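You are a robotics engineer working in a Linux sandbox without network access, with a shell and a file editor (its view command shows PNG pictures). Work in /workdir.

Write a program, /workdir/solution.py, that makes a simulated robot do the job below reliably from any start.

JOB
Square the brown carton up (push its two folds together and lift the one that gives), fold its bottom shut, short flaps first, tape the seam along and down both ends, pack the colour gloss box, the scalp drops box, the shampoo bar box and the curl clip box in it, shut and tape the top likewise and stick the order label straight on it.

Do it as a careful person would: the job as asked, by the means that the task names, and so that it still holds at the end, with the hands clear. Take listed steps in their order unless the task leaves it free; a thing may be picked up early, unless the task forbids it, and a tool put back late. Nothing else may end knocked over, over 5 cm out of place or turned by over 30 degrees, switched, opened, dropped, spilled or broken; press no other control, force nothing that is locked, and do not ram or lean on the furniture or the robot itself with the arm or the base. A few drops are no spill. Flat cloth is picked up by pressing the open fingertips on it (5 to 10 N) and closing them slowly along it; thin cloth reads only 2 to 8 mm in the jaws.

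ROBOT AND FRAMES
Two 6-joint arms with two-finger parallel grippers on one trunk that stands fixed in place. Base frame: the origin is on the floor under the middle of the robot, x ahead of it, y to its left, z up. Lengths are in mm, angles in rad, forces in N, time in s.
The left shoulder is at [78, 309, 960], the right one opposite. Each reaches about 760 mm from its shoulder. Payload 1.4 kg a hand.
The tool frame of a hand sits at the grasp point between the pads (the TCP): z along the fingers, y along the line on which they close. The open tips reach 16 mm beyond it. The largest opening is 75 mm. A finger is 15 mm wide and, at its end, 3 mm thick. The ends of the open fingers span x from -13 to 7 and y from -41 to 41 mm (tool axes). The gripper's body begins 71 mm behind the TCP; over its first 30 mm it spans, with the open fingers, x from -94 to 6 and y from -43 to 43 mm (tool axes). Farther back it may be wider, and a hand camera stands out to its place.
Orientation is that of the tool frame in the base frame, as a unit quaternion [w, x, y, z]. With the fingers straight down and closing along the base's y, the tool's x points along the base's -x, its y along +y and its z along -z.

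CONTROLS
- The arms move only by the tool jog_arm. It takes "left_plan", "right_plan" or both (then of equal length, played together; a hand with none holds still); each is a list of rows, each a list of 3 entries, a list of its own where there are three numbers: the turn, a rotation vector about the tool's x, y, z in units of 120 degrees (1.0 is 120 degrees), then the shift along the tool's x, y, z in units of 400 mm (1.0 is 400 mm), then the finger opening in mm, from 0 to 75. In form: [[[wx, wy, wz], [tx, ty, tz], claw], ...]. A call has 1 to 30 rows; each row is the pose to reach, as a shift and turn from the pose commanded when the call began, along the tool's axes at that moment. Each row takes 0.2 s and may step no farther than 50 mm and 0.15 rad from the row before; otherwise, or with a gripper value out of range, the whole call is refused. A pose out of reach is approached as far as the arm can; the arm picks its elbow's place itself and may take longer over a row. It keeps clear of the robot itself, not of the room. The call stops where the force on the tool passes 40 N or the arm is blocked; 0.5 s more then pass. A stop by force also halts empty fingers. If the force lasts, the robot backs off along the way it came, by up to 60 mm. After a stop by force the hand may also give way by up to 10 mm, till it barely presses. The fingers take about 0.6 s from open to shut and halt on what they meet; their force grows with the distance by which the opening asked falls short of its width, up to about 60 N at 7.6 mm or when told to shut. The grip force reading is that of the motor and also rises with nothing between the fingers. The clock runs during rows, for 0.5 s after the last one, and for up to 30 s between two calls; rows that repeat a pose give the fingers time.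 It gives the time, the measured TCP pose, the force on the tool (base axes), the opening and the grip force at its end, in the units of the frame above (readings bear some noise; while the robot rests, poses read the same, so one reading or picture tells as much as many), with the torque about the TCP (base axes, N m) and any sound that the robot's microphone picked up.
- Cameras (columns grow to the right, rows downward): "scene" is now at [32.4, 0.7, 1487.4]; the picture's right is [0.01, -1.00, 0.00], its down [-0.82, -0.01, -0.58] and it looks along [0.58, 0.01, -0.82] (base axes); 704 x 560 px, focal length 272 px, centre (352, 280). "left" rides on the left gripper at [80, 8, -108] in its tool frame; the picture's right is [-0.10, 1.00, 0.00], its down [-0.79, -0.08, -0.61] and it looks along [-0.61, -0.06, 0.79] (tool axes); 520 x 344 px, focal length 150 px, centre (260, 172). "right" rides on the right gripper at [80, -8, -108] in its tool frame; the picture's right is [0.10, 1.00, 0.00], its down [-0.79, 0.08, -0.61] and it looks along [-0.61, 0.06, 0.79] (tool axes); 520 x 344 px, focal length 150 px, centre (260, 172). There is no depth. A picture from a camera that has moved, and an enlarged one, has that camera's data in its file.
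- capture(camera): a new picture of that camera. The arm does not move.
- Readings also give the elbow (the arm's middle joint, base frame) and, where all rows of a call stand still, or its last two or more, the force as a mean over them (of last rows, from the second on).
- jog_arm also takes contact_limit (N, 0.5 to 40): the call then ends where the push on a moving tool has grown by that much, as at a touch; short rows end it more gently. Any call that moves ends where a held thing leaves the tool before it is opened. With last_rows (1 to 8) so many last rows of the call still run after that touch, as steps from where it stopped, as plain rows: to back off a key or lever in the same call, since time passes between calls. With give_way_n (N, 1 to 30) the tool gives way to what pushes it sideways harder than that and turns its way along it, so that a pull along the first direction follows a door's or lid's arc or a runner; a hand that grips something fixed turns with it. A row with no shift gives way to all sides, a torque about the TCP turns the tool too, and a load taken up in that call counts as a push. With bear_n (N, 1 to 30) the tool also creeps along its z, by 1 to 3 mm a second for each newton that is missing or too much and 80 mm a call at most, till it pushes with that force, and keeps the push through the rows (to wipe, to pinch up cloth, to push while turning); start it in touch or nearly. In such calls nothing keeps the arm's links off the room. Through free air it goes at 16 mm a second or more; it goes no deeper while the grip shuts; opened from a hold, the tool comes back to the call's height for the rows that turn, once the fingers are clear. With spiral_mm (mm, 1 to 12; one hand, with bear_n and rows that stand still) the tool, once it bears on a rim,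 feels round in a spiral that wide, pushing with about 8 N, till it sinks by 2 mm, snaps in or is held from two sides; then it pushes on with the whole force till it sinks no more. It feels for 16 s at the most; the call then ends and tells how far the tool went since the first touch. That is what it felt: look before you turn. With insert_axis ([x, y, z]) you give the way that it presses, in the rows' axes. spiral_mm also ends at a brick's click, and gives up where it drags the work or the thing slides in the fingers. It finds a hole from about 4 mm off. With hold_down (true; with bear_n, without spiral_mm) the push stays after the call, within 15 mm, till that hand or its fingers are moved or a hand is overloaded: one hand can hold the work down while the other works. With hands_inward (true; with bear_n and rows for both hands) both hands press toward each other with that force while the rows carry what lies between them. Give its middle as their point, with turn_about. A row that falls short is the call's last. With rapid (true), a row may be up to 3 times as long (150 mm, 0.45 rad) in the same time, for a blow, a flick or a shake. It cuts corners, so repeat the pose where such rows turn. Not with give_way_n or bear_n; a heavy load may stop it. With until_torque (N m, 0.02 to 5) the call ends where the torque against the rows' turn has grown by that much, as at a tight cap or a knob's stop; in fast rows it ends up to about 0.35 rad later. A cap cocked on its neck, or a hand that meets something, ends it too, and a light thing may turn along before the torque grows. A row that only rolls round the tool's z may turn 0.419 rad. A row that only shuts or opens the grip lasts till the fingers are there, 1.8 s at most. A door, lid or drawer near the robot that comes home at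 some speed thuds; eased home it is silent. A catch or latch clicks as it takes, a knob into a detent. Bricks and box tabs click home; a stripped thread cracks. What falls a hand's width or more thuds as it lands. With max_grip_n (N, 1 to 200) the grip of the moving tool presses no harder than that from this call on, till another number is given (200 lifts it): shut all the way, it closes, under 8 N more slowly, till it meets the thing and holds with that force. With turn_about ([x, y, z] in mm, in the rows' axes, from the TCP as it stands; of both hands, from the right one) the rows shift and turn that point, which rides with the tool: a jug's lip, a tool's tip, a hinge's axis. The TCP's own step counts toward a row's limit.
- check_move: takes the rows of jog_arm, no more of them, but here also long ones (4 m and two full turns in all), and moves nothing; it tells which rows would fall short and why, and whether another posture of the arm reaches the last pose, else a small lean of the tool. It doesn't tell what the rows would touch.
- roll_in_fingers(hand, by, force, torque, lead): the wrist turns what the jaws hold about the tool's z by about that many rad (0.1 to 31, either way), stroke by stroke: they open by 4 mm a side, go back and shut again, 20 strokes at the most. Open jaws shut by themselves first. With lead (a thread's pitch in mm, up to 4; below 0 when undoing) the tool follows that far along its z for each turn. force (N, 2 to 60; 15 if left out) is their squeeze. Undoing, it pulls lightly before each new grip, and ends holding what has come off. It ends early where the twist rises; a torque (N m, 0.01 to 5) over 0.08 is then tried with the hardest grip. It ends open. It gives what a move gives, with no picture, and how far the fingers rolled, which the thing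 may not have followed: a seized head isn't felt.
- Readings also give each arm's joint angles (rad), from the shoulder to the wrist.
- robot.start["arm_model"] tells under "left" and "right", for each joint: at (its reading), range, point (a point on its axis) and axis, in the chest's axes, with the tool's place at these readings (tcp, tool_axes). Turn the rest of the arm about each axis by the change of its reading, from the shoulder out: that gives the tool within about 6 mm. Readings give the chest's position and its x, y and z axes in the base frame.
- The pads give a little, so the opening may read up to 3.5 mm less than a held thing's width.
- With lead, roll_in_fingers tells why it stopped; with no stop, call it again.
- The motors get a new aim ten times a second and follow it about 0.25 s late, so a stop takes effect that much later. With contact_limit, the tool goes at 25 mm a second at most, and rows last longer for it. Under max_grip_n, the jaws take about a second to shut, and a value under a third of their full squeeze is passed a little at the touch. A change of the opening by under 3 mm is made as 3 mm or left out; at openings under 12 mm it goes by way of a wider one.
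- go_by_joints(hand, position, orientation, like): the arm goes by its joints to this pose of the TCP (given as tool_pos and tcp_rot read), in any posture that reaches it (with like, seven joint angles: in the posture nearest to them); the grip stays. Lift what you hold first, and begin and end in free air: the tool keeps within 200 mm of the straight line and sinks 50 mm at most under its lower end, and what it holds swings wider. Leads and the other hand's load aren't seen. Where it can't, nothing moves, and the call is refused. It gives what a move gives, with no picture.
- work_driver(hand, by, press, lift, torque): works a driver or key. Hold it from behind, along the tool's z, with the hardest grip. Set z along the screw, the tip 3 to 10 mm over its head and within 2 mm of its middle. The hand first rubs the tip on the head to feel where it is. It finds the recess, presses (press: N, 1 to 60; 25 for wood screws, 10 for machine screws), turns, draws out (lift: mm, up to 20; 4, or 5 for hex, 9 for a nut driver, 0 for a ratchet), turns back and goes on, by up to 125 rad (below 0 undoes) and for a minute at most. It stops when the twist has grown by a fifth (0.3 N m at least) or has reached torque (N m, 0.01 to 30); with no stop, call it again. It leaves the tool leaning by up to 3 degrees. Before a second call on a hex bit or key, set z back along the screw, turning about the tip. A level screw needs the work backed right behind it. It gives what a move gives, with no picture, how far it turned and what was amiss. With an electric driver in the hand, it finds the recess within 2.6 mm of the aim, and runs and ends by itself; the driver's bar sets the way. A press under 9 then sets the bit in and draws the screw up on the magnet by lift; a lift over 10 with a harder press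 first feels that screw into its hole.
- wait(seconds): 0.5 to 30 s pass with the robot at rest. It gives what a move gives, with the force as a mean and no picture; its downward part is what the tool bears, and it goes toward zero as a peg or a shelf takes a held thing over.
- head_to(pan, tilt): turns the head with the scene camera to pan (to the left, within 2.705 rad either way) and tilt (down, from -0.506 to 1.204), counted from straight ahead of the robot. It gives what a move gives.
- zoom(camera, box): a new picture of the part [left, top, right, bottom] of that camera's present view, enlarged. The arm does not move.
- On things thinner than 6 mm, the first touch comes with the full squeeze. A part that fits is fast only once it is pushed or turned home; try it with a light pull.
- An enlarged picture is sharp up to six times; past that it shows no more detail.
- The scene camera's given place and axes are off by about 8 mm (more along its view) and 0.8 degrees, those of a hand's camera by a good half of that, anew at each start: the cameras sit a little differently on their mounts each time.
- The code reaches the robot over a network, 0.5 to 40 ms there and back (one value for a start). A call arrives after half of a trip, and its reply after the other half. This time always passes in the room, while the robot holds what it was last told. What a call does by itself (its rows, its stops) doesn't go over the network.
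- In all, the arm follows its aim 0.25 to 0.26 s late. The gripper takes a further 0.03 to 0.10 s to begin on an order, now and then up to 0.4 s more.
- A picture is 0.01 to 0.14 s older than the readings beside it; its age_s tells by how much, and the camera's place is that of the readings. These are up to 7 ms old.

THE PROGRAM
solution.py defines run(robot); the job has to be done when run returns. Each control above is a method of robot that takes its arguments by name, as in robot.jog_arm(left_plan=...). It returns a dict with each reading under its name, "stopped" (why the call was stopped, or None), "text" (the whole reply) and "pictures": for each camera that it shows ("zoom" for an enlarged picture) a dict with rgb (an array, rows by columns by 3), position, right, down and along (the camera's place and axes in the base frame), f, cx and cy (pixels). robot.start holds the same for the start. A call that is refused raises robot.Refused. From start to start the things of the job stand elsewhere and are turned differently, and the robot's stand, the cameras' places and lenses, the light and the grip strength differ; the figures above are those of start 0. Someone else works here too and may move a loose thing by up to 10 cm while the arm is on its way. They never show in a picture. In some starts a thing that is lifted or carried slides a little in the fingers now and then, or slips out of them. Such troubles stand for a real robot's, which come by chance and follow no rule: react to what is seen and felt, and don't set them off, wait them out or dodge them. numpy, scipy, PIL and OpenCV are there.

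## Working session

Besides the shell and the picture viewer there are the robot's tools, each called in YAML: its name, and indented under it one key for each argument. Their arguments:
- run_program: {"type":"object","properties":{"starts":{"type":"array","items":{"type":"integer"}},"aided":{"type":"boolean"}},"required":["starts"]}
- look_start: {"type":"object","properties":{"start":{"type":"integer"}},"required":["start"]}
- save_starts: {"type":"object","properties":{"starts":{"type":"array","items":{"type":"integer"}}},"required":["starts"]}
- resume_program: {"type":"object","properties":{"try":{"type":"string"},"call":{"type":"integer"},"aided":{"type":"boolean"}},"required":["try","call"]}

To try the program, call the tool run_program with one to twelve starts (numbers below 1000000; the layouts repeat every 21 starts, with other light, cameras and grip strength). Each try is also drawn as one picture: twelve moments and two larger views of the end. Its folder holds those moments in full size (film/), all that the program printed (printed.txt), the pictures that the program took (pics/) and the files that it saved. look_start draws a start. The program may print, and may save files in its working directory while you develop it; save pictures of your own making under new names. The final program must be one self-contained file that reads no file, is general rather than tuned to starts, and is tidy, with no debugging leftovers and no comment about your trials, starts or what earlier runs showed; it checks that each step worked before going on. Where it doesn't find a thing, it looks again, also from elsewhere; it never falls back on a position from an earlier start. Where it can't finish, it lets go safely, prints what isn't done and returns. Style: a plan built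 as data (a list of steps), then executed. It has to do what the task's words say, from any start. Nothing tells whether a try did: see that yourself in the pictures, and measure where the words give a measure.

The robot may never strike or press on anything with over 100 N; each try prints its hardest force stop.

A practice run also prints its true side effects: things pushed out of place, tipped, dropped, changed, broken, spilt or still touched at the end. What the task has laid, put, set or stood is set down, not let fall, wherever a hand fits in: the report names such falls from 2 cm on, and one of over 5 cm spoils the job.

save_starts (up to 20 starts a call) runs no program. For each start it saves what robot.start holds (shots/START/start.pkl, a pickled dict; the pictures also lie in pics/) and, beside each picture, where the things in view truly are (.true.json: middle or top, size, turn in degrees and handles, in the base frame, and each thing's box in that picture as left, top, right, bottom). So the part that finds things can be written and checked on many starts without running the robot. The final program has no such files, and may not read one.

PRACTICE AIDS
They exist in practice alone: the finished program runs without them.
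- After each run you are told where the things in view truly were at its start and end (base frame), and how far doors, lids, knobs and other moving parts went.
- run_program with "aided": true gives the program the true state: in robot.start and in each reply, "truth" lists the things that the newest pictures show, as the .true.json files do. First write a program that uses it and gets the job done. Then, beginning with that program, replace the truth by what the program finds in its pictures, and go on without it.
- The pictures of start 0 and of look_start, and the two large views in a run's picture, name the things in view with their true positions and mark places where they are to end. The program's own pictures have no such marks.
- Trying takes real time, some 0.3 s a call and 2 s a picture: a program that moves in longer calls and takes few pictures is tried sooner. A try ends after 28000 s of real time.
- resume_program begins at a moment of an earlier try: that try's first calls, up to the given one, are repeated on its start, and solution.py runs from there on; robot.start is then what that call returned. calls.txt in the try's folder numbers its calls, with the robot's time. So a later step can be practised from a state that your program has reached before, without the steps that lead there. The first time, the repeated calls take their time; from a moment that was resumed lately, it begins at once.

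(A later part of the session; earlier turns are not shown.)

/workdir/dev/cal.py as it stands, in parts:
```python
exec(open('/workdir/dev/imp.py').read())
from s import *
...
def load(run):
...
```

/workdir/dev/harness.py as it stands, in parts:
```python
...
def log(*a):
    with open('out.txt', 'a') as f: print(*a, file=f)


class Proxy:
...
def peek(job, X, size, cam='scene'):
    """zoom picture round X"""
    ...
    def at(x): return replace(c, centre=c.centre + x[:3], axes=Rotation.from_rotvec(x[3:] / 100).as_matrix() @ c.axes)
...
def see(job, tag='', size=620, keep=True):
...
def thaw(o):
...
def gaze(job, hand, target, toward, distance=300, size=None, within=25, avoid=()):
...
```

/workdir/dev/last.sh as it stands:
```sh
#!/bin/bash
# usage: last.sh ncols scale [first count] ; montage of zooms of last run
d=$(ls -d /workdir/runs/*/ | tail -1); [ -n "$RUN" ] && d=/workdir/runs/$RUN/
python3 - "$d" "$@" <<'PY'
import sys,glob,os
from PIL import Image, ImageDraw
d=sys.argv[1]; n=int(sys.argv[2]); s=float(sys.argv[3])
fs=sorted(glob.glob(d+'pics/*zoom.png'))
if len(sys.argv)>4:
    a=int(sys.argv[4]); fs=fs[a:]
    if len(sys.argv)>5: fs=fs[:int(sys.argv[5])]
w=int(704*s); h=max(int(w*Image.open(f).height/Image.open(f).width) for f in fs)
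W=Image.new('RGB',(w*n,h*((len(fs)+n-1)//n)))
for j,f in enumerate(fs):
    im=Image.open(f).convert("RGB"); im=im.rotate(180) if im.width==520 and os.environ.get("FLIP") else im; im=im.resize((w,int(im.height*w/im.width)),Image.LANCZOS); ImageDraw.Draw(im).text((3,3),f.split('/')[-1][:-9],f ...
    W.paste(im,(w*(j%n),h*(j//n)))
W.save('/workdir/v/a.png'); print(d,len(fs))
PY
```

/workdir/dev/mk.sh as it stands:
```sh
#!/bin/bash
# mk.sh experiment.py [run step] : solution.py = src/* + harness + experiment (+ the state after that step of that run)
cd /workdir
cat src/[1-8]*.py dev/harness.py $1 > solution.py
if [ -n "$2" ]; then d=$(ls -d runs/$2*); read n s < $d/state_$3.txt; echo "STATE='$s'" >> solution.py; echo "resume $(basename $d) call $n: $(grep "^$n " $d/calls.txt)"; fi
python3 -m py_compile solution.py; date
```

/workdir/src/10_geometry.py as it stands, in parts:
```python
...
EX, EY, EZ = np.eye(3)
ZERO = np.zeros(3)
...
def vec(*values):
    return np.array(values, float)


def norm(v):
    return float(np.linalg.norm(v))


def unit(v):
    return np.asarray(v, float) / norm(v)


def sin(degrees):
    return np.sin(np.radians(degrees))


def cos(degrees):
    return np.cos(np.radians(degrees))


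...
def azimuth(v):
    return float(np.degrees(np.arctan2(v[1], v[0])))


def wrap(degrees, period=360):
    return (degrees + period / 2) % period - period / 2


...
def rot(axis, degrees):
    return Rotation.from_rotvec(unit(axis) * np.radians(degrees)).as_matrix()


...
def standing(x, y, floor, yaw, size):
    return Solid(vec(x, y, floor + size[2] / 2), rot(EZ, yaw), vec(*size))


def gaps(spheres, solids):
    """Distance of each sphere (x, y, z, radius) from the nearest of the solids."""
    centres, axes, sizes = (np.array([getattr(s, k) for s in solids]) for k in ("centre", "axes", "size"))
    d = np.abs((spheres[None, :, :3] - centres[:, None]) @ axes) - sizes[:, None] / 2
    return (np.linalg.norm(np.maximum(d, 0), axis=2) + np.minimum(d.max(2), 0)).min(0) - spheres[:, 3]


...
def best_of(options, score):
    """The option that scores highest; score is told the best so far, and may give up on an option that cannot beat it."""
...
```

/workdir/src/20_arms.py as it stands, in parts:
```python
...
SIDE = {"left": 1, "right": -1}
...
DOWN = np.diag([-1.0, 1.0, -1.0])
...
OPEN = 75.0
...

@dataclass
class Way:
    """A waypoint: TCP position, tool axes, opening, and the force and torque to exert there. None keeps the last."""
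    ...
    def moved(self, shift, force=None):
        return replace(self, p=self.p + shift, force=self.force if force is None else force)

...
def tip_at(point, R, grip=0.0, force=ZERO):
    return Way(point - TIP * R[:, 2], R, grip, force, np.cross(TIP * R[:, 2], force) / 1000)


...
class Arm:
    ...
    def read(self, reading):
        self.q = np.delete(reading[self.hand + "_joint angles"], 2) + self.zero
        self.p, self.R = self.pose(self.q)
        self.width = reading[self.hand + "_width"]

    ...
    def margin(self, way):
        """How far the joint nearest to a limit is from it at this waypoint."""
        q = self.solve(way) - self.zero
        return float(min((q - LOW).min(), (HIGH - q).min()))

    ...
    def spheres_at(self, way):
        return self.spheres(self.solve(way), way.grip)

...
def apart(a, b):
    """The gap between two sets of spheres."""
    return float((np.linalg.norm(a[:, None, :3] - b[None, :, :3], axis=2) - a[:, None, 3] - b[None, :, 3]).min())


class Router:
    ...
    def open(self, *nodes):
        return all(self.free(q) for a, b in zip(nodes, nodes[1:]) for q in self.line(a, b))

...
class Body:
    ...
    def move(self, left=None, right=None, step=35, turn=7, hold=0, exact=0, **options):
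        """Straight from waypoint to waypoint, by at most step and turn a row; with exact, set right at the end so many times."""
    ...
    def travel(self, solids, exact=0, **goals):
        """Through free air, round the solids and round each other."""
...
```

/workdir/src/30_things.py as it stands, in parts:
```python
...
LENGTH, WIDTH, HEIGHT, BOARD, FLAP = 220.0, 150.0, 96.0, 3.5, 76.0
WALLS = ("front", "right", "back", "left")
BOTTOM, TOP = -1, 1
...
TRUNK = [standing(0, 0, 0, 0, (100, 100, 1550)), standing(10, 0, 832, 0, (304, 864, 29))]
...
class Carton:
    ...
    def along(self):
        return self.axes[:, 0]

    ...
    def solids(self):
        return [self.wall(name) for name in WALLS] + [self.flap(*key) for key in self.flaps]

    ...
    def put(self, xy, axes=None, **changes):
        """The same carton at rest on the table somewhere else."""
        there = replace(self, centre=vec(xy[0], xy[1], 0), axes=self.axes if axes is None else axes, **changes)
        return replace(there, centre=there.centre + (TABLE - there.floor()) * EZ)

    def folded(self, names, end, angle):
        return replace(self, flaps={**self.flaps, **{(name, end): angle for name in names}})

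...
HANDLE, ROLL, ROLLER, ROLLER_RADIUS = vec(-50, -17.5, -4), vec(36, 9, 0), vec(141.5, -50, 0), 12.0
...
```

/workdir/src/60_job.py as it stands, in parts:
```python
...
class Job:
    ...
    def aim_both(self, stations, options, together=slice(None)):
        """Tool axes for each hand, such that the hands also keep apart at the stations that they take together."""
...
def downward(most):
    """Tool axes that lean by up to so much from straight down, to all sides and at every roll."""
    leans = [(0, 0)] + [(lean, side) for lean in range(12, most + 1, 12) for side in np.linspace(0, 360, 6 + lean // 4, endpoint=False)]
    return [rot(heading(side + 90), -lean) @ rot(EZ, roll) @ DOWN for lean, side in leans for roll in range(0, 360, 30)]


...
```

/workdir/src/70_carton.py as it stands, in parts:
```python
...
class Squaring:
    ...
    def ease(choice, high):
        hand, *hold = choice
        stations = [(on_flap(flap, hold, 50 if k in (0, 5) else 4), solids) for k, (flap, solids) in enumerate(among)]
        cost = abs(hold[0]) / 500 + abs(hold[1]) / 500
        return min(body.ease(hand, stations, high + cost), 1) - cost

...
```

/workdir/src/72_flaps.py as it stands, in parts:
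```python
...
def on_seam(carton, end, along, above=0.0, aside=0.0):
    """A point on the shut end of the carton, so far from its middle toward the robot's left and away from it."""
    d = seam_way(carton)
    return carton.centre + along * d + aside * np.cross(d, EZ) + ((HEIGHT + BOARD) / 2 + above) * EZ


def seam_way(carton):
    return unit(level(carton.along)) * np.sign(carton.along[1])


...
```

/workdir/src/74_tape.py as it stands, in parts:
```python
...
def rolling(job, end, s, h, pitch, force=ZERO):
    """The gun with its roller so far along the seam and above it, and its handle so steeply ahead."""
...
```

View /workdir/v/a.png

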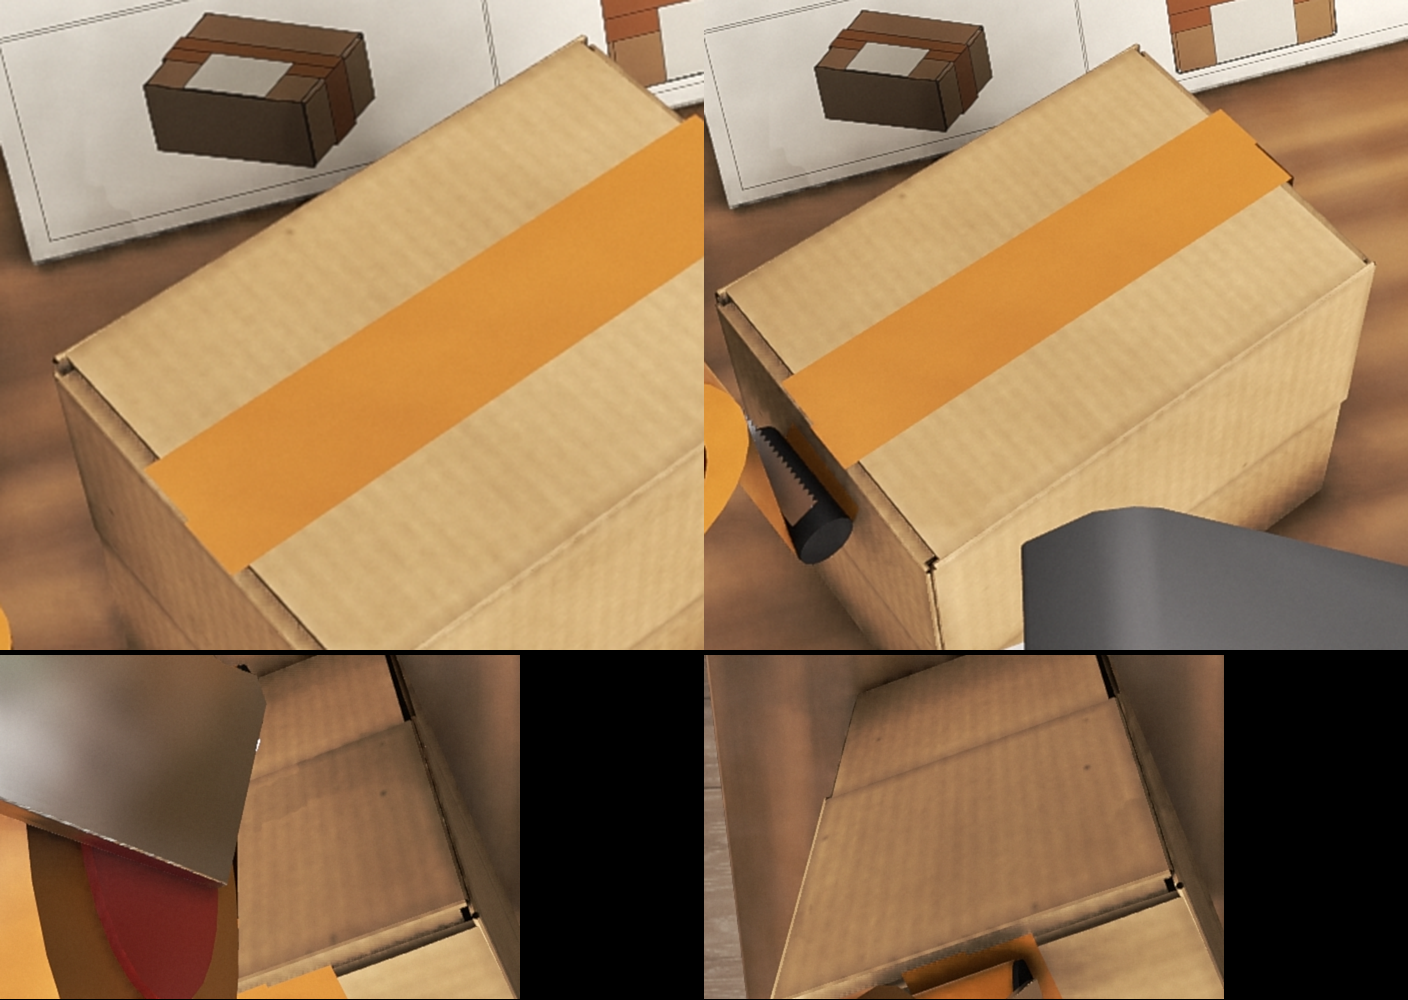

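```bash
cd /workdir && cat dev/imp.py && cat > /tmp/s1.py <<'E'
exec(open('/workdir/dev/imp.py').read())
from s import *
import s, pickle, base64
n, st = open('/workdir/runs/043_start12/state_tape.txt').read().split()
job = thaw(pickle.loads(base64.b64decode(st))[2])
for a in job.body.arms.values(): a.zero=np.zeros(6); a.shift=ZERO
print(job.held)
half=LENGTH/2+BOARD
base=job.carton.folded(WALLS,BOTTOM,90)
L,Rr=job.body.left,job.body.right
table=[standing(254+400,0,700,0,(800,2000,40))]
def test(x,y,psi,top,p=22):
    c=replace(base,centre=vec(x,y,top-49.75),axes=rot(EZ,psi-azimuth(seam_way(base)))@base.axes); job.carton=c
    first=[rolling(job,0,-half-25,-55,88),rolling(job,0,-half-12,12,88),rolling(job,0,-30,12,70)]
    last=[rolling(job,0,half,12,30),rolling(job,0,half+12,0,p),rolling(job,0,half+12,-52,p),rolling(job,0,half+30,-52,p)]
    m1=min(Rr.margin(w) for w in first); m2=min(Rr.margin(w) for w in last)
    if min(m1,m2)<0.0: return m1,m2,None
    sp=[Rr.spheres_at(w) for w in last]
    plate=min(gaps(q,TRUNK).min() for q in sp)
    allr=np.vstack(sp[1:3])
    best=(-999,)
    for sl,aside in product((-60,0,60),(0,50)):
        for R in downward(60)[::1]:
            w=tip_at(on_seam(c,0,sl,0,aside),R,0.0)
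            m=L.margin(w)
            if m<0.12: continue
            g=apart(L.spheres_at(w),allr)
            if g>best[0]: best=(g,m,sl,aside,R[:,2].round(2).tolist())
    return m1,m2,plate,best
for top in (912,843):
  for x,y in ((450,-150),(450,-250),(500,-200),(400,-250),(450,-50)):
    for psi in (90,105,120,135,150):
        r=test(x,y,psi,top)
        print(top,x,y,psi,np.round(r[:2],2).tolist(), None if r[2] is None else (round(r[2]),round(r[3][0]),r[3][2:]))
E
time python3 /tmp/s1.py
```

```text
import sys,types
M=types.ModuleType('s'); sys.modules['s']=M; exec(compile(open('/workdir/solution.py').read(),'solution.py','exec'),M.__dict__)
Solid(centre=array([ 47. , -17.5,  13. ]), axes=array([[ 0.9,  0. ,  0.3],
       [ 0. , -1. ,  0. ],
       [ 0.3, -0. , -0.9]]), size=array([307., 125.,  58.]))
912 450 -150 90 [0.77, -0.39] None
912 450 -150 105 [0.93, 0.24] (36, -1, (60, 50, [0.06, -0.86, -0.5]))
912 450 -150 120 [0.9, 0.36] (6, 22, (60, 50, [0.06, -0.86, -0.5]))
912 450 -150 135 [0.68, 0.48] (-29, 56, (60, 50, [-0.19, -0.84, -0.5]))
912 450 -150 150 [0.51, 0.23] (-21, 120, (-60, 50, [0.06, -0.86, -0.5]))
912 450 -250 90 [0.84, 0.2] (84, -33, (0, 0, [0.83, -0.26, -0.5]))
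912 450 -250 105 [0.88, 0.3] (53, -13, (60, 0, [0.18, -0.56, -0.81]))
912 450 -250 120 [0.67, 0.4] (18, 16, (60, 50, [0.06, -0.86, -0.5]))
912 450 -250 135 [0.5, 0.24] (-14, 62, (0, 50, [0.06, -0.86, -0.5]))
912 450 -250 150 [-0.13, -0.08] None
912 500 -200 90 [0.94, 0.23] (92, -46, (60, 0, [0.39, -0.44, -0.81]))
912 500 -200 105 [1.05, 0.35] (66, -21, (60, 0, [0.37, -0.64, -0.67]))
912 500 -200 120 [0.81, 0.49] (39, 1, (60, 50, [0.06, -0.86, -0.5]))
912 500 -200 135 [0.61, 0.46] (18, 51, (60, 50, [-0.19, -0.84, -0.5]))
912 500 -200 150 [-0.27, 0.06] None
912 400 -250 90 [0.72, 0.14] (65, -29, (0, 0, [0.83, -0.26, -0.5]))
912 400 -250 105 [0.82, 0.2] (26, -8, (60, 50, [0.13, -0.73, -0.67]))
912 400 -250 120 [0.62, 0.26] (-20, 32, (60, 50, [-0.19, -0.84, -0.5]))
912 400 -250 135 [0.47, 0.27] (-28, 74, (0, 50, [-0.19, -0.84, -0.5]))
912 400 -250 150 [0.27, 0.02] (-6, 123, (-60, 50, [0.06, -0.86, -0.5]))
912 450 -50 90 [0.65, -1.52] None
912 450 -50 105 [0.93, -0.37] None
912 450 -50 120 [1.12, 0.33] (-1, -9, (60, 0, [0.7, -0.25, -0.67]))
912 450 -50 135 [0.9, 0.47] (-31, 25, (60, 50, [0.06, -0.86, -0.5]))
912 450 -50 150 [0.68, 0.61] (-57, 65, (0, 50, [-0.19, -0.84, -0.5]))
843 450 -150 90 [0.54, -0.3] None
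843 450 -150 105 [0.72, 0.24] (36, 11, (60, 50, [0.59, -0.0, -0.81]))
843 450 -150 120 [0.8, 0.36] (4, 35, (60, 50, [-0.19, -0.84, -0.5]))
843 450 -150 135 [0.68, 0.38] (-29, 65, (0, 50, [0.06, -0.86, -0.5]))
843 450 -150 150 [0.51, 0.01] (-21, 120, (-60, 50, [0.06, -0.86, -0.5]))
843 450 -250 90 [0.63, 0.2] (86, -20, (-60, 0, [0.72, -0.49, -0.5]))
843 450 -250 105 [0.73, 0.3] (48, -4, (60, 50, [0.39, -0.44, -0.81]))
843 450 -250 120 [0.67, 0.4] (16, 25, (60, 50, [-0.13, -0.73, -0.67]))
843 450 -250 135 [0.5, 0.08] (-14, 72, (0, 50, [0.06, -0.86, -0.5]))
843 450 -250 150 [0.38, -0.75] None
843 500 -200 90 [0.74, 0.23] (82, -31, (60, 0, [0.54, -0.24, -0.81]))
843 500 -200 105 [0.93, 0.35] (65, -6, (60, 50, [0.13, -0.73, -0.67]))
843 500 -200 120 [0.81, 0.49] (33, 22, (60, 50, [0.06, -0.86, -0.5]))
843 500 -200 135 [0.61, 0.18] (18, 52, (0, 50, [0.06, -0.86, -0.5]))
843 500 -200 150 [0.43, -0.27] None
843 400 -250 90 [0.49, 0.14] (65, -31, (-60, 0, [0.72, -0.49, -0.5]))
843 400 -250 105 [0.61, 0.2] (26, 11, (60, 50, [-0.19, -0.84, -0.5]))
843 400 -250 120 [0.61, 0.26] (-20, 50, (60, 50, [-0.19, -0.84, -0.5]))
843 400 -250 135 [0.47, 0.2] (-28, 89, (0, 50, [-0.19, -0.84, -0.5]))
843 400 -250 150 [0.36, -0.14] None
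843 450 -50 90 [0.6, -1.45] None
843 450 -50 105 [0.72, -0.3] None
843 450 -50 120 [0.93, 0.33] (-4, 14, (60, 0, [0.74, -0.0, -0.67]))
843 450 -50 135 [0.9, 0.47] (-31, 39, (60, 50, [0.06, -0.86, -0.5]))
843 450 -50 150 [0.68, 0.3] (-57, 80, (0, 50, [0.06, -0.86, -0.5]))
real	0m25.967s
user	0m25.790s
sys	0m0.090s
```

```bash
cd /workdir && cat > /tmp/s2.py <<'E'
exec(open('/tmp/s1.py').read().split("def test")[0])
opts=downward(84)
def test(x,y,psi,top,p=22):
    c=replace(base,centre=vec(x,y,top-49.75),axes=rot(EZ,psi-azimuth(seam_way(base)))@base.axes); job.carton=c
    body=c.solids()
    last=[rolling(job,0,half+12,0,p),rolling(job,0,half+12,-52,p)]
    m2=min(Rr.margin(w) for w in last)
    if m2<0.0: return m2,None
    sp=[Rr.spheres_at(w) for w in last]
    plate=min(gaps(q,TRUNK).min() for q in sp)
    allr=np.vstack(sp)
    best=(-999,)
    for sl,aside in product((0,50,95),(30,62)):
        for R in opts:
            w=tip_at(on_seam(c,0,sl,0,aside),R,0.0)
            m=L.margin(w)
            if m<0.12: continue
            q=L.spheres_at(w)
            g=apart(q,allr)
            if g>best[0] and gaps(q,body)[6:].min()>5: 
                D=np.linalg.norm(q[:,None,:3]-allr[None,:,:3],axis=2)-q[:,None,3]-allr[None,:,3]; i,j=np.unravel_index(D.argmin(),D.shape)
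                best=(g,m,sl,aside,R[:,2].round(2).tolist(),R[:,0].round(2).tolist(),int(i),int(j%len(sp[0])),len(q),len(sp[0]))
    return m2,plate,best
for top in (912,843):
  for x,y in ((450,-150),(480,-220)):
    for psi in (100,110,120):
      for p in (25,10):
        r=test(x,y,psi,top,p)
        print(top,x,y,psi,p,round(r[0],2), None if r[1] is None else (round(r[1]),round(r[2][0]),r[2][2:]))
E
time python3 /tmp/s2.py
```

```text
Solid(centre=array([ 47. , -17.5,  13. ]), axes=array([[ 0.9,  0. ,  0.3],
       [ 0. , -1. ,  0. ],
       [ 0.3, -0. , -0.9]]), size=array([307., 125.,  58.]))
912 450 -150 100 25 0.24 (51, -12, (95, 62, [0.18, -0.56, -0.81], [-0.54, -0.74, 0.39], 24, 36, 36, 53))
912 450 -150 100 10 0.15 (46, 22, (50, 30, [0.7, -0.25, -0.67], [-0.71, -0.11, -0.7], 24, 46, 36, 53))
912 450 -150 110 25 0.32 (32, 0, (50, 30, [0.18, -0.56, -0.81], [0.06, 0.83, -0.56], 29, 35, 36, 53))
912 450 -150 110 10 0.23 (24, 16, (50, 30, [0.83, -0.26, -0.5], [-0.4, 0.36, -0.84], 24, 46, 36, 53))
912 450 -150 120 25 0.4 (13, 20, (95, 62, [0.06, -0.86, -0.5], [-0.47, 0.42, -0.78], 32, 30, 36, 53))
912 450 -150 120 10 0.31 (2, 35, (95, 62, [-0.0, -0.95, -0.31], [-0.5, 0.27, -0.82], 3, 41, 36, 53))
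912 480 -220 100 25 0.33 (77, -33, (95, 62, [0.32, -0.81, -0.5], [-0.32, 0.41, -0.86], 31, 19, 36, 53))
912 480 -220 100 10 0.24 (68, 0, (50, 62, [0.37, -0.64, -0.67], [0.14, 0.75, -0.64], 29, 35, 36, 53))
912 480 -220 110 25 0.42 (60, -18, (95, 62, [0.13, -0.73, -0.67], [0.06, 0.68, -0.73], 33, 16, 36, 53))
912 480 -220 110 10 0.33 (49, 19, (95, 62, [-0.0, -0.95, -0.31], [-0.5, 0.27, -0.82], 33, 16, 36, 53))
912 480 -220 120 25 0.52 (43, 19, (95, 62, [-0.25, -0.92, -0.31], [-0.74, -0.03, 0.67], 33, 30, 36, 53))
912 480 -220 120 10 0.42 (28, 36, (95, 62, [-0.25, -0.92, -0.31], [-0.17, 0.36, -0.92], 1, 41, 36, 53))
843 450 -150 100 25 0.24 (51, 3, (50, 62, [0.18, -0.56, -0.81], [-0.54, -0.74, 0.39], 34, 47, 36, 53))
843 450 -150 100 10 0.15 (26, 36, (0, 30, [0.57, -0.48, -0.67], [-0.81, -0.16, -0.57], 26, 36, 36, 53))
843 450 -150 110 25 0.32 (33, 18, (95, 62, [-0.25, -0.92, -0.31], [0.33, 0.22, -0.92], 16, 35, 36, 53))
843 450 -150 110 10 0.23 (-14, 44, (0, 30, [0.39, -0.44, -0.81], [0.84, 0.53, 0.12], 22, 46, 36, 53))
843 450 -150 120 25 0.4 (14, 38, (95, 62, [-0.25, -0.92, -0.31], [-0.63, 0.39, -0.67], 1, 41, 36, 53))
843 450 -150 120 10 0.31 (-26, 48, (0, 30, [0.39, -0.44, -0.81], [0.54, 0.82, -0.18], 35, 16, 36, 53))
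843 480 -220 100 25 0.33 (76, -12, (95, 62, [0.13, -0.73, -0.67], [-0.45, 0.56, -0.7], 22, 35, 36, 53))
843 480 -220 100 10 0.24 (41, 12, (50, 30, [0.54, -0.24, -0.81], [-0.76, -0.55, -0.35], 33, 48, 36, 53))
843 480 -220 110 25 0.42 (59, 5, (95, 62, [0.06, -0.86, -0.5], [-0.47, 0.42, -0.78], 32, 30, 36, 53))
843 480 -220 110 10 0.33 (-9, 27, (0, 62, [0.7, -0.25, -0.67], [-0.67, -0.57, -0.48], 31, 37, 36, 53))
843 480 -220 120 25 0.52 (43, 31, (95, 62, [-0.25, -0.92, -0.31], [0.33, 0.22, -0.92], 32, 30, 36, 53))
843 480 -220 120 10 0.2 (-26, 48, (50, 62, [-0.25, -0.92, -0.31], [0.33, 0.22, -0.92], 16, 35, 36, 53))
real	0m31.333s
user	0m30.864s
sys	0m0.097s
```

```bash
cd /workdir && cat dev/layouts.py | head -30; python3 dev/layouts.py 2>/dev/null | head -30; python3 - <<'E'
import json,glob
for k in range(20):
    d=json.load(open(f'shots/{k}/pics/000_scene.true.json')); d=d if isinstance(d,list) else d['things']
    T={t['name']:t for t in d}
    f=lambda n:(T[n]['centre'][:2],T[n]['yaw']) if n in T else None
    print(k,f('brown carton'),f('carton leaflet'),f('label feeder'),f('red tape gun'))
E
```

```text
import json,glob,numpy as np,cv2
W=np.full((4*300,5*330,3),255,np.uint8)
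for k in range(20):
    T={}
    for f in glob.glob(f'/workdir/shots/{k}/pics/*.true.json'):
        d=json.load(open(f))
        for t in (d if isinstance(d,list) else d['things']): T[t['name']]=t
    ox,oy=(k%5)*330,(k//5)*300
    def px(p): return (int(ox+(420-p[1])*0.27),int(oy+290-(p[0]-100)*0.3))
    def poly(c,yaw,pts,col):
        a=np.radians(yaw); R=np.array([[np.cos(a),-np.sin(a)],[np.sin(a),np.cos(a)]])
        cv2.polylines(W,[np.array([px(np.array(c[:2])+R@p) for p in pts])],True,col,1,cv2.LINE_AA)
    def rect(x0,x1,y0,y1): return [(x0,y0),(x1,y0),(x1,y1),(x0,y1)]
    for n,t in T.items():
        if 'size' not in t or 'centre' not in t: continue
        s=t['size']
        if n=='brown carton': poly(t['centre'],t['yaw'],rect(-110,260,-124,124),(0,100,200)); poly(t['centre'],t['yaw'],rect(-110,260,-48,48),(0,100,200))
        elif n=='red tape gun':
            poly(t['centre'],t['yaw'],rect(-153,-25,-28,-6),(0,0,255)); poly(t['centre'],t['yaw'],[(36+53.5*np.cos(a),9+53.5*np.sin(a)) for a in np.arange(0,6.3,.4)],(0,0,255)); poly(t['centre'],t['yaw'],rect(90,153,-62,-20),(0,0,255))
        elif n=='order label': poly(t['centre'],t['yaw'],rect(-60,60,-33,85),(0,0,0))
        elif n!='label feeder': poly(t['centre'],t['yaw'],rect(-s[0]/2,s[0]/2,-s[1]/2,s[1]/2),(200,0,0))
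    for y in (300,-300): cv2.circle(W,px((100,y)),4,(0,0,0),-1)
    for x in (300,500,700): cv2.line(W,px((x,400)),px((x,380)),(0,0,0)); 
    cv2.putText(W,str(k),(ox+5,oy+20),0,0.6,(0,0,0)); cv2.rectangle(W,(ox,oy),(ox+330,oy+300),(180,180,180))
cv2.imwrite('/workdir/v/lay.png',W)
0 ([491.0, -202.0], -85.0) None None None
1 ([368.0, -78.0], -67.0) None ([660.0, 175.0], -84.0) None
2 None None ([643.0, 118.0], -85.0) None
3 ([495.0, -185.0], -103.0) None None None
4 ([405.0, -169.0], -85.0) None ([613.0, 141.0], -80.0) None
5 None None None None
6 ([493.0, -239.0], -95.0) None None None
7 ([364.0, -80.0], -71.0) None ([646.0, 118.0], -110.0) None
8 None None ([739.0, 120.0], -100.0) None
9 None None ([716.0, 80.0], -90.0) None
10 ([463.0, -290.0], -99.0) None None None
11 None None ([616.0, 30.0], -90.0) ([464.0, -586.0], 10.0)
12 ([440.0, -145.0], -90.0) None ([616.0, 80.0], -90.0) None
13 ([407.0, -234.0], -82.0) None ([632.0, 39.0], -92.0) None
14 ([527.0, -153.0], -84.0) None ([744.0, 121.0], -94.0) None
15 None None None None
16 ([429.0, -200.0], -63.0) None None None
17 None None ([649.0, 172.0], -99.0) None
18 ([459.0, -154.0], -88.0) None None None
19 ([446.0, -228.0], -106.0) ([733.0, -270.0], -105.0) None None
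```

View /workdir/v/a.png

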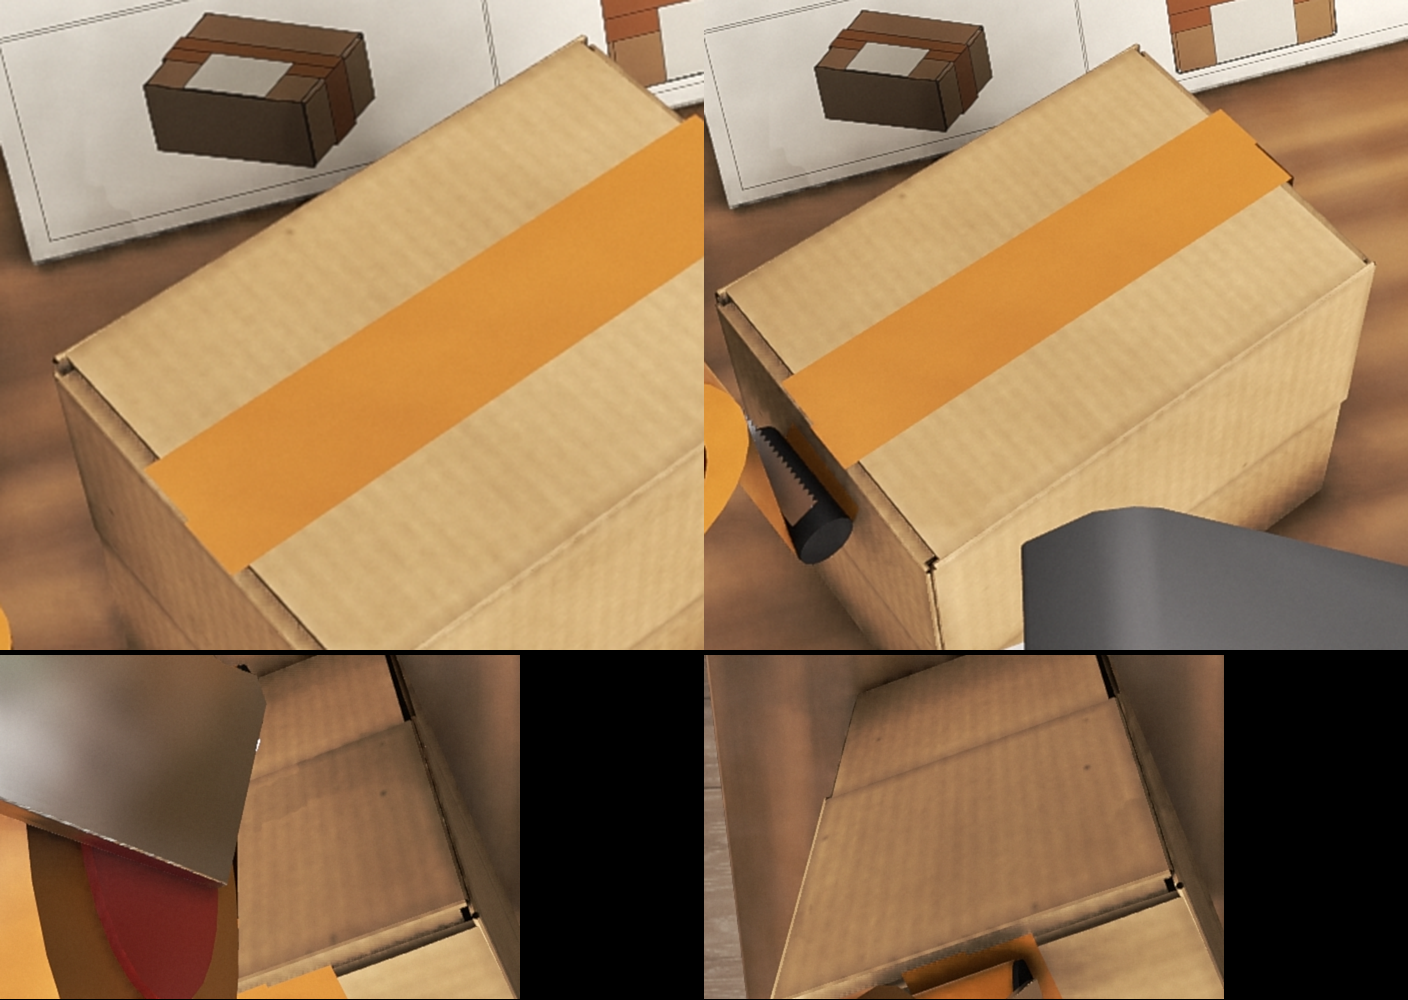

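```bash
cd /workdir && python3 - <<'E'
import re
p='src/20_arms.py'; s=open(p).read()
s=s.replace('''@dataclass
class Load:''','''def touching(point, way, R, push=0.0):
    """The shut fingertips on a face, pushing this way into it; a push under 0 is a gap of so many mm."""
    local = way @ R
    corner = vec(4.0 if local[0] > 0 else -9.0, np.copysign(3.0, local[1]), 0)
    return tip_at(point - (corner @ local + max(-push, 0)) * way, R, force=max(push, 0) * way)


@dataclass
class Load:''')
open(p,'w').write(s)
p='src/70_carton.py'; s=open(p).read()
s+='''

def on_ends(carton, across=0.0, up=0.0):
    """A spot on each end wall for the hand on its side, with the way into the wall, in the carton's axes."""
    side = np.sign(carton.along[1])
    return {h: (vec(side * SIDE[h] * (LENGTH / 2 + BOARD), across, up), -side * SIDE[h] * EX) for h in SIDE}


def lead(job, course, spots, force):
    """Lead the carton through these poses with a fingertip on each of two spots."""
    body, around = job.body, job.solids("carton")

    def touch(hand, R, carton, push):
        place, way = spots[hand]
        return touching(carton.centre + carton.axes @ place, carton.axes @ way, R, push)

    marks = [(course[0], -25), (course[-1], -25)] + [(c, 0) for c in course[::max(len(course) // 3, 1)] + course[-1:]]
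    among = [around + c.solids() for c, _ in marks]
    R = job.aim_both(lambda h, axes: [(touch(h, axes, *mark), solids) for mark, solids in zip(marks, among)], downward(72))

    def both(cartons, push):
        return {h: [touch(h, R[h], c, push) for c in cartons] for h in SIDE}

    job.travel(**{h: touch(h, R[h], course[0], -25) for h in SIDE})
    body.move(**both(course[:1], -7), exact=2, tag='near')
    body.move(**both(course[:1], force), step=4, hold=1, tag='pinch')
    for k in range(1, len(course), 3):
        body.move(**both(course[k:k + 3], force), step=10, hold=1, tag='led')
        job.carton = course[min(k + 2, len(course) - 1)]
        log('   want', job.carton.centre, round(azimuth(job.carton.along), 1), np.degrees(np.arccos(job.carton.axes[2, 2])).round()); see(job, 'led', 500, keep=False)
    body.move(**both(course[-1:], 0), step=4)
    body.move(**both(course[-1:], -25), step=8, tag='free')
    job.carton = course[-1]
    see(job, 'free', 500)


def shift_to(job, xy, yaw):
    start = job.carton
    twist = wrap(yaw - azimuth(start.along), 180)
    course = [start.put(start.centre[:2] + f * (xy - start.centre[:2]), rot(EZ, f * twist) @ start.axes) for f in np.linspace(0, 1, 4)]
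    lead(job, course, on_ends(start), 4)
'''
open(p,'w').write(s)
E
cat > dev/x9.py <<'E'
half = LENGTH / 2 + BOARD
def park(job): job.travel(left=Way(vec(300, 330, 1000), DOWN, OPEN), right=Way(vec(300, -500, 1000), rot(EZ, -45) @ DOWN, OPEN))
def rest(job, end=BOTTOM, pitch=20):
    body, d = job.body, seam_way(job.carton)
    def look(s, h):
        r=body.right; log('   roller', (r.p+r.R@job.held.at(*ROLLER)-on_seam(job.carton,end,0))@np.column_stack([d,np.cross(d,EZ),EZ]))
        see(job, f's={s}', 420, keep=False)
    g=body.left.goal
    body.move(left=[g.moved(0*EZ,ZERO), g.moved(40*EZ,ZERO)],step=15)
    see(job,'released',420); d = seam_way(job.carton)
    sweep=[rolling(job,end,s,h,p) for s,h,p in ((-40,12,80),(30,12,50),(half,12,pitch),(half+12,0,pitch),(half+12,-55,pitch),(half+35,-55,pitch))]
    others=np.vstack([body.right.spheres_at(w) for w in sweep]); solids=job.solids()
    def score(o,high):
        s,R=o; w=touching(on_seam(job.carton,end,s,0,55),-EZ,R)
        e=min(1.5,body.ease('left',[(w,solids),(w.moved(25*EZ),solids)],high))
        return e if e<=high else min(e,apart(body.left.spheres_at(w),others)/40)
    (s,R),e=best_of(product((0,45,90),downward(72)),score); log('hold2',s,R[:,2].round(2).tolist(),R[:,0].round(2).tolist(),e)
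    pt=on_seam(job.carton,end,s,0,55)
    job.travel(left=touching(pt,-EZ,R,-25)); body.move(left=touching(pt,-EZ,R,-7),exact=1); body.move(left=touching(pt,-EZ,R,10),step=4,hold=1,tag='hold2')
    body.move(right=[rolling(job, end, 30, 12, 50, 1.5*d-6 * EZ),rolling(job, end, half-8, 12, pitch, 1.5*d-5 * EZ)], step=8, turn=3, hold=1, tag='along')
    look(half,0)
    body.move(right=[rolling(job, end, half + 12 * sin(a), 12 * cos(a), pitch, -3 * (sin(a) * d + cos(a) * EZ)) for a in (0, 30, 60, 90)], step=4, hold=1, tag='round')
    look(half,0)
    for h in (-20,-40,-60):
        body.move(right=rolling(job, end, half+12, h, pitch, -3*d), step=5, hold=1, tag='down')
        look(half,h)
    body.move(right=[rolling(job, end, half+35, -55, pitch),rolling(job, end, half+35, 30, pitch+10)], step=8, hold=1, tag='away')
    look(half,-55)
    body.move(left=[touching(pt,-EZ,R,0),touching(pt,-EZ,R,-30)],step=10)
    job.travel(right=rolling(job,end,-half-150,60,70))
    gaze(job,'left',on_seam(job.carton,end,half,-30), unit(-d-0.5*EZ), 300, 260)
    peek(job,on_seam(job.carton,end,-half,-30),300,'right')
    see(job,'end',420)
STEPS=[('long',None),('shift',shift_to,vec(505,-190),128),('gun',take_gun),('hold',hold_shut,BOTTOM,14),('tape',tape,BOTTOM),('rest',rest)]
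E
cat dev/x7.py; dev/mk.sh dev/x9.py 041 long; time python3 dev/fake.py
```

```text
def up(job):
    b=job.body; b.move(**{h:a.goal.moved(-25*a.R[:,2]) for h,a in b.arms.items()})
STEPS=[('long',None),('up',up),('gun',take_gun),('hold',hold_shut,BOTTOM,14),('tape',tape,BOTTOM)]
resume 041_start12 call 96: 96 174.7 s zoom
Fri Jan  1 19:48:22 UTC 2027
aim both 1.02 [(np.float64(1.04), [0.39, -0.44, -0.81], [-0.84, -0.53, -0.12]), (np.float64(1.02), [0.32, 0.81, -0.5], [-0.61, 0.58, 0.54])]
  near #98 t=6.6 l tip=[408.9 -28.1 864. ] e=[-0.  0.  0.] re=[ 0.  0. -0.] w=0.0
  near #98 t=6.6 r tip=[ 494.2 -260.6  864.1] e=[ 0. -0.  0.] re=[-0. -0. -0.] w=0.0
  pinch #99 t=7.7 l tip=[411.3 -34.7 864. ] e=[-0.  0.  0.] re=[0. 0. 0.] w=0.0
  pinch #99 t=7.7 r tip=[ 491.8 -254.   864.1] e=[0. 0. 0.] re=[-0. -0. -0.] w=0.0
  led #100 t=10.6 l tip=[433.1 -98.  864. ] e=[ 0. -0.  0.] re=[-0. -0.  0.] w=0.0
  led #100 t=10.6 r tip=[ 577.6 -282.9  864.1] e=[0. 0. 0.] re=[ 0. -0.  0.] w=0.0
   want [ 505.  -190.   864.1] 128.0 180.0
  free #102 t=12.8 l tip=[417.7 -78.3 864. ] e=[ 0. -0. -0.] re=[ 0.  0. -0.] w=0.0
  free #102 t=12.8 r tip=[ 592.9 -302.6  864.1] e=[0. 0. 0.] re=[ 0. -0.  0.] w=0.0
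== shift done #102 t=12.8 cpu=2.1
twist 15 0.1878113060171922
  down #104 t=19.6 r tip=[ 422.8 -559.6  750. ] e=[-0.  0. -0.] re=[-0.  0. -0.] w=75.0
  shut #105 t=20.9 r tip=[ 422.8 -559.6  750. ] e=[-0.  0. -0.] re=[-0.  0. -0.] w=0.0
[ 455.7 -524.9  769. ] 25.0 []
  lifted #106 t=23.4 r tip=[ 422.8 -559.6  840. ] e=[-0.  0.  0.] re=[-0. -0.  0.] w=0.0
== gun done #106 t=23.4 cpu=0.1
aim left 1.04 [0.44, -0.56, -0.71] [-0.44, 0.56, -0.71]
  shut #108 t=32.6 l tip=[ 465.  -138.8  914.8] e=[ 0.  0. -0.] re=[-0. -0.  0.] w=40
== hold done #108 t=32.6 cpu=0.1
  near #111 t=45.5 r tip=[ 619.4 -305.5 1045.9] e=[ 0. -0. -0.] re=[-0.  0. -0.] w=0.0
    []
  press #112 t=47.0 r tip=[ 613.3 -297.7 1045.9] e=[-0.  0. -0.] re=[0. 0. 0.] w=0.0
    []
  up #113 t=49.3 r tip=[ 613.3 -297.7 1090.9] e=[0. 0. 0.] re=[ 0. -0.  0.] w=0.0
    []
  round #114 t=51.6 r tip=[ 605.9 -288.2 1112.9] e=[ 0. -0. -0.] re=[ 0. -0.  0.] w=0.0
    []
  along #115 t=54.9 r tip=[ 544.4 -209.6 1114.7] e=[0. 0. 0.] re=[ 0.  0. -0.] w=0.0
    []
== tape done #115 t=54.9 cpu=0.3
hold2 90 [-0.0, -0.95, -0.31] [-0.87, 0.15, -0.48] 0.6780415193977145
  hold2 #119 t=64.1 l tip=[492.9 -85.2 918.2] e=[0. 0. 0.] re=[0. 0. 0.] w=0.0
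  along #121 t=73.9 r tip=[ 354.3   33.8 1020. ] e=[-0. -0. -0.] re=[-0.  0. -0.] w=0.0
   roller [105.5  -0.   12. ]
  round #122 t=76.2 r tip=[ 342.    49.6 1008. ] e=[-0. -0.  0.] re=[-0.  0. -0.] w=0.0
   roller [125.5  -0.    0. ]
  down #123 t=77.7 r tip=[342.   49.6 988. ] e=[-0. -0.  0.] re=[ 0. -0. -0.] w=0.0
   roller [125.5  -0.  -20. ]
  down #124 t=79.2 r tip=[342.   49.6 968. ] e=[0. 0. 0.] re=[ 0. -0. -0.] w=0.0
   roller [125.5   0.  -40. ]
  down #125 t=80.7 r tip=[342.   49.6 948. ] e=[0. 0. 0.] re=[ 0. -0. -0.] w=0.0
   roller [125.5   0.  -60. ]
  away #126 t=85.0 r tip=[ 339.4   52.9 1065. ] e=[ 0. -0.  0.] re=[-0. -0. -0.] w=0.0
   roller [148.5  -0.   30. ]
  no route right [(30, 12), (45, -25)] 1 9 [1.3, 0.05, 2.13, -0.32, 2.49, -0.84] [-0.28, 0.61, 0.74, 0.67, 0.81, -0.7]
gaze 1.0 [0.55, -0.7, -0.45]
== rest done #130 t=101.0 cpu=1.4

real	0m4.791s
user	0m4.722s
sys	0m0.110s
```

resume_program:
  try: "041_start12"
  call: 96
  aided: true

```text
start 12: the program ran to its end; ended at 228 s after 25 calls; force stops 0; side effects: po carton back bottom is still touched; po carton front bottom is still touched; picture: runs/046_start12/film.png
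truly, at the start (base frame, mm): brown carton middle [440.0, -145.0, 742.0], turned -90.0 degrees; colour gloss box middle [359.0, 245.0, 758.0], turned 14.0 degrees; brown carton inside top [398.0, -145.0, 818.0], turned -90.0 degrees; scalp drops box middle [491.0, 96.0, 758.0], turned 84.0 degrees; shampoo bar box middle [310.0, 81.0, 755.0], turned -53.0 degrees; curl clip box middle [533.0, 201.0, 752.0], turned -28.0 degrees; order label middle [590.0, 80.0, 815.0], turned -90.0 degrees; brown carton left bottom flap middle [358.0, -110.0, 748.0], turned to 0.0 degrees (shut 90.0, open 0.0); brown carton front bottom flap middle [354.0, -145.0, 742.0], turned to 0.0 degrees (shut 90.0, open 0.0); brown carton left wall middle [440.0, -110.0, 748.0], turned to 2.0 degrees (shut 90.0, open 0.0); brown carton back bottom flap middle [354.0, -295.0, 751.0], turned to 0.0 degrees (shut 90.0, open 0.0); brown carton left top flap middle [522.0, -110.0, 748.0], turned to 0.0 degrees (shut 90.0, open 0.0); brown carton front top flap middle [526.0, -145.0, 742.0], turned to 0.0 degrees (shut 90.0, open 0.0); brown carton back wall middle [440.0, -295.0, 751.0], turned to 178.0 degrees (shut 90.0, open 0.0); brown carton back top flap middle [526.0, -295.0, 751.0], turned to 0.0 degrees (shut 90.0, open 0.0); label feeder middle [616.0, 80.0, 777.0], turned -90.0 degrees
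truly, at the end (base frame, mm): brown carton middle [435.0, -233.0, 864.0], turned -56.0 degrees; colour gloss box middle [359.0, 245.0, 758.0], turned 14.0 degrees; brown carton inside top [499.0, -189.0, 906.0], turned -56.0 degrees; scalp drops box middle [491.0, 96.0, 758.0], turned 84.0 degrees; shampoo bar box middle [310.0, 81.0, 755.0], turned -53.0 degrees; curl clip box middle [533.0, 201.0, 752.0], turned -28.0 degrees; order label middle [590.0, 80.0, 815.0], turned -90.0 degrees; brown carton left bottom flap middle [457.0, -130.0, 908.0], turned to 90.0 degrees (shut 90.0, open 0.0); brown carton front bottom flap middle [467.0, -211.0, 912.0], turned to 90.3 degrees (shut 90.0, open 0.0); brown carton left wall middle [436.0, -98.0, 864.0], turned to 89.2 degrees (shut 90.0, open 0.0); brown carton back bottom flap middle [532.0, -169.0, 912.0], turned to 90.3 degrees (shut 90.0, open 0.0); brown carton back wall middle [563.0, -147.0, 864.0], turned to 90.8 degrees (shut 90.0, open 0.0); brown carton right bottom flap middle [541.0, -251.0, 908.0], turned to 90.0 degrees (shut 90.0, open 0.0); brown carton left top flap middle [436.0, -98.0, 782.0], turned to -0.0 degrees (shut 90.0, open 0.0); brown carton front top flap middle [435.0, -233.0, 778.0], turned to -0.3 degrees (shut 90.0, open 0.0); brown carton right wall middle [563.0, -282.0, 864.0], turned to 89.2 degrees (shut 90.0, open 0.0)
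truly, parts that move: brown carton left bottom flap turns from 90 (shut) to 0 (open) degrees: 0 at the start, 0 to 90 on the way, 90 at the end; brown carton front bottom flap turns from 90 (shut) to 0 (open) degrees: 0 at the start, 0 to 90.3 on the way, 90.3 at the end; brown carton left wall turns from 90 (shut) to 0 (open) degrees: 2 at the start, 2 to 89.3 on the way, 89.2 at the end; brown carton back bottom flap turns from 90 (shut) to 0 (open) degrees: 0 at the start, 0 to 90.3 on the way, 90.3 at the end; brown carton left top flap turns from 90 (shut) to 0 (open) degrees: 0 at the start, 0 to 0 on the way, -0 at the end; brown carton front top flap turns from 90 (shut) to 0 (open) degrees: 0 at the start, -0.9 to 0 on the way, -0.3 at the end; brown carton back wall turns from 90 (shut) to 0 (open) degrees: 178 at the start, 90.7 to 178 on the way, 90.8 at the end; brown carton back top flap turns from 90 (shut) to 0 (open) degrees: 0 at the start, 0 to 1.3 on the way, 1.3 at the end
failed in tape
```

```bash
cd /workdir && cat runs/046_start12/out.txt | grep -v '^    \[\]' | cut -c1-190; FLIP=1 dev/last.sh 4 0.55 -12
```

```text
aim both 1.02 [(np.float64(1.04), [0.39, -0.44, -0.81], [-0.84, -0.53, -0.12]), (np.float64(1.02), [0.32, 0.81, -0.5], [-0.61, 0.58, 0.54])]
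  near #100 t=185.8 l tip=[409.9 -28.9 865.6] e=[ 0.9 -0.9  1.6] re=[ 0.  -0.3  0.4] w=0.0
  near #100 t=185.8 r tip=[ 493.3 -259.2  863.2] e=[-0.8  1.4 -0.9] re=[-0.1 -0.1  0.3] w=0.0
  pinch #101 t=187.0 l tip=[410.3 -36.4 864.9] e=[-1.  -1.6  0.9] re=[-0.3 -0.1 -0.2] w=0.0
  pinch #101 t=187.0 r tip=[ 489.3 -252.5  866.6] e=[-2.4  1.4  2.4] re=[0.9 0.3 0.1] w=0.0
  led #102 t=189.9 l tip=[435.7 -97.8 865.1] e=[2.4 0.2 1. ] re=[-0.5 -0.6  0.3] w=0.0
  led #102 t=189.9 r tip=[ 575.2 -280.   866.5] e=[-2.3  2.8  2.4] re=[0.4 0.3 0.2] w=0.0
   want [ 505.  -190.   864.1] 128.0 180.0
  SEE led #103 c=[ 499.  -189.5  864. ] psi=124.3 up=[0. 0.] ang=89.2 bb=52 fb=52 ft=-1 lb=88 lt=-0 rb=88 rt=-0 err=0.2
  free #105 t=192.5 l tip=[414.3 -75.4 858.7] e=[-3.2  2.7 -5.1] re=[0.8 1.  0.1] w=0.0
  free #105 t=192.5 r tip=[ 593.6 -301.8  867.4] e=[0.6 0.7 3.3] re=[-0.3 -0.4  0.2] w=0.0
  SEE free #106 c=[ 499.2 -189.5  864. ] psi=124.4 up=[-0. -0.] ang=89.2 bb=52 fb=52 ft=-1 lb=88 lt=-0 rb=88 rt=-0 err=0.6
== shift done #106 t=192.5 cpu=2.3
twist 15 0.1878113060171922
  down #110 t=201.9 r tip=[ 423.  -559.3  751.3] e=[0.2 0.3 1.3] re=[-0.1  0.1  0.2] w=74.5
  shut #111 t=203.2 r tip=[ 425.6 -563.3  750.1] e=[ 2.7 -3.5  0.1] re=[-0.6 -0.5 -0.5] w=21.8
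[ 457.8 -529.2  769. ] 24.53311190519318 [{'name': 'red tape gun', 'centre': [460.0, -528.0, 769.0], 'size': [307.0, 125.0, 58.0], 'yaw': 24.0, 'tilt': 0, 'foot_top_z': [740.0, 799.0], 'hand
  STOP 113 stopped in row 10 (right hand): the held thing left the tool; the commanded pose is now the measured one
  lifted #113 t=206.3 r tip=[ 439.4 -559.2  862. ] e=[15.3  0.4 21.5] re=[-0.1 -5.2  0.9] w=0.0
== gun done #115 t=206.3 cpu=0.2
aim left 1.04 [0.4, -0.58, -0.71] [-0.4, 0.58, -0.71]
  shut #118 t=216.4 l tip=[ 465.8 -141.2  910.7] e=[ 3.2 -5.2 -4.3] re=[-0.9 -1.2 -0.4] w=40.3
  SEE held #119 c=[ 499.  -190.1  864. ] psi=124.5 up=[-0.  0.] ang=89.2 bb=90 fb=90 ft=-0 lb=90 lt=-0 rb=90 err=0.5
== hold done #119 t=216.4 cpu=0.2
Traceback (most recent call last):
  File "solution.py", line 1084, in run
    step(job, *args)
    ~~~~^^^^^^^^^^^^
  File "solution.py", line 926, in tape
    job.travel(right=rolling(job, end, -half - 40, -55, 88))
    ~~~~~~~~~~^^^^^^^^^^^^^^^^^^^^^^^^^^^^^^^^^^^^^^^^^^^^^^
  File "solution.py", line 626, in travel
    self.body.travel(self.solids(*without), exact, **goals)
    ~~~~~~~~~~~~~~~~^^^^^^^^^^^^^^^^^^^^^^^^^^^^^^^^^^^^^^^
  File "solution.py", line 510, in travel
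    self.follow({h: paths[h]}, goals, exact)
    ~~~~~~~~~~~^^^^^^^^^^^^^^^^^^^^^^^^^^^^^
  File "solution.py", line 489, in follow
    raise Failed("an arm was held up on its way")
<run_path>.Failed: an arm was held up on its way

/workdir/runs/046_start12/ 6
```

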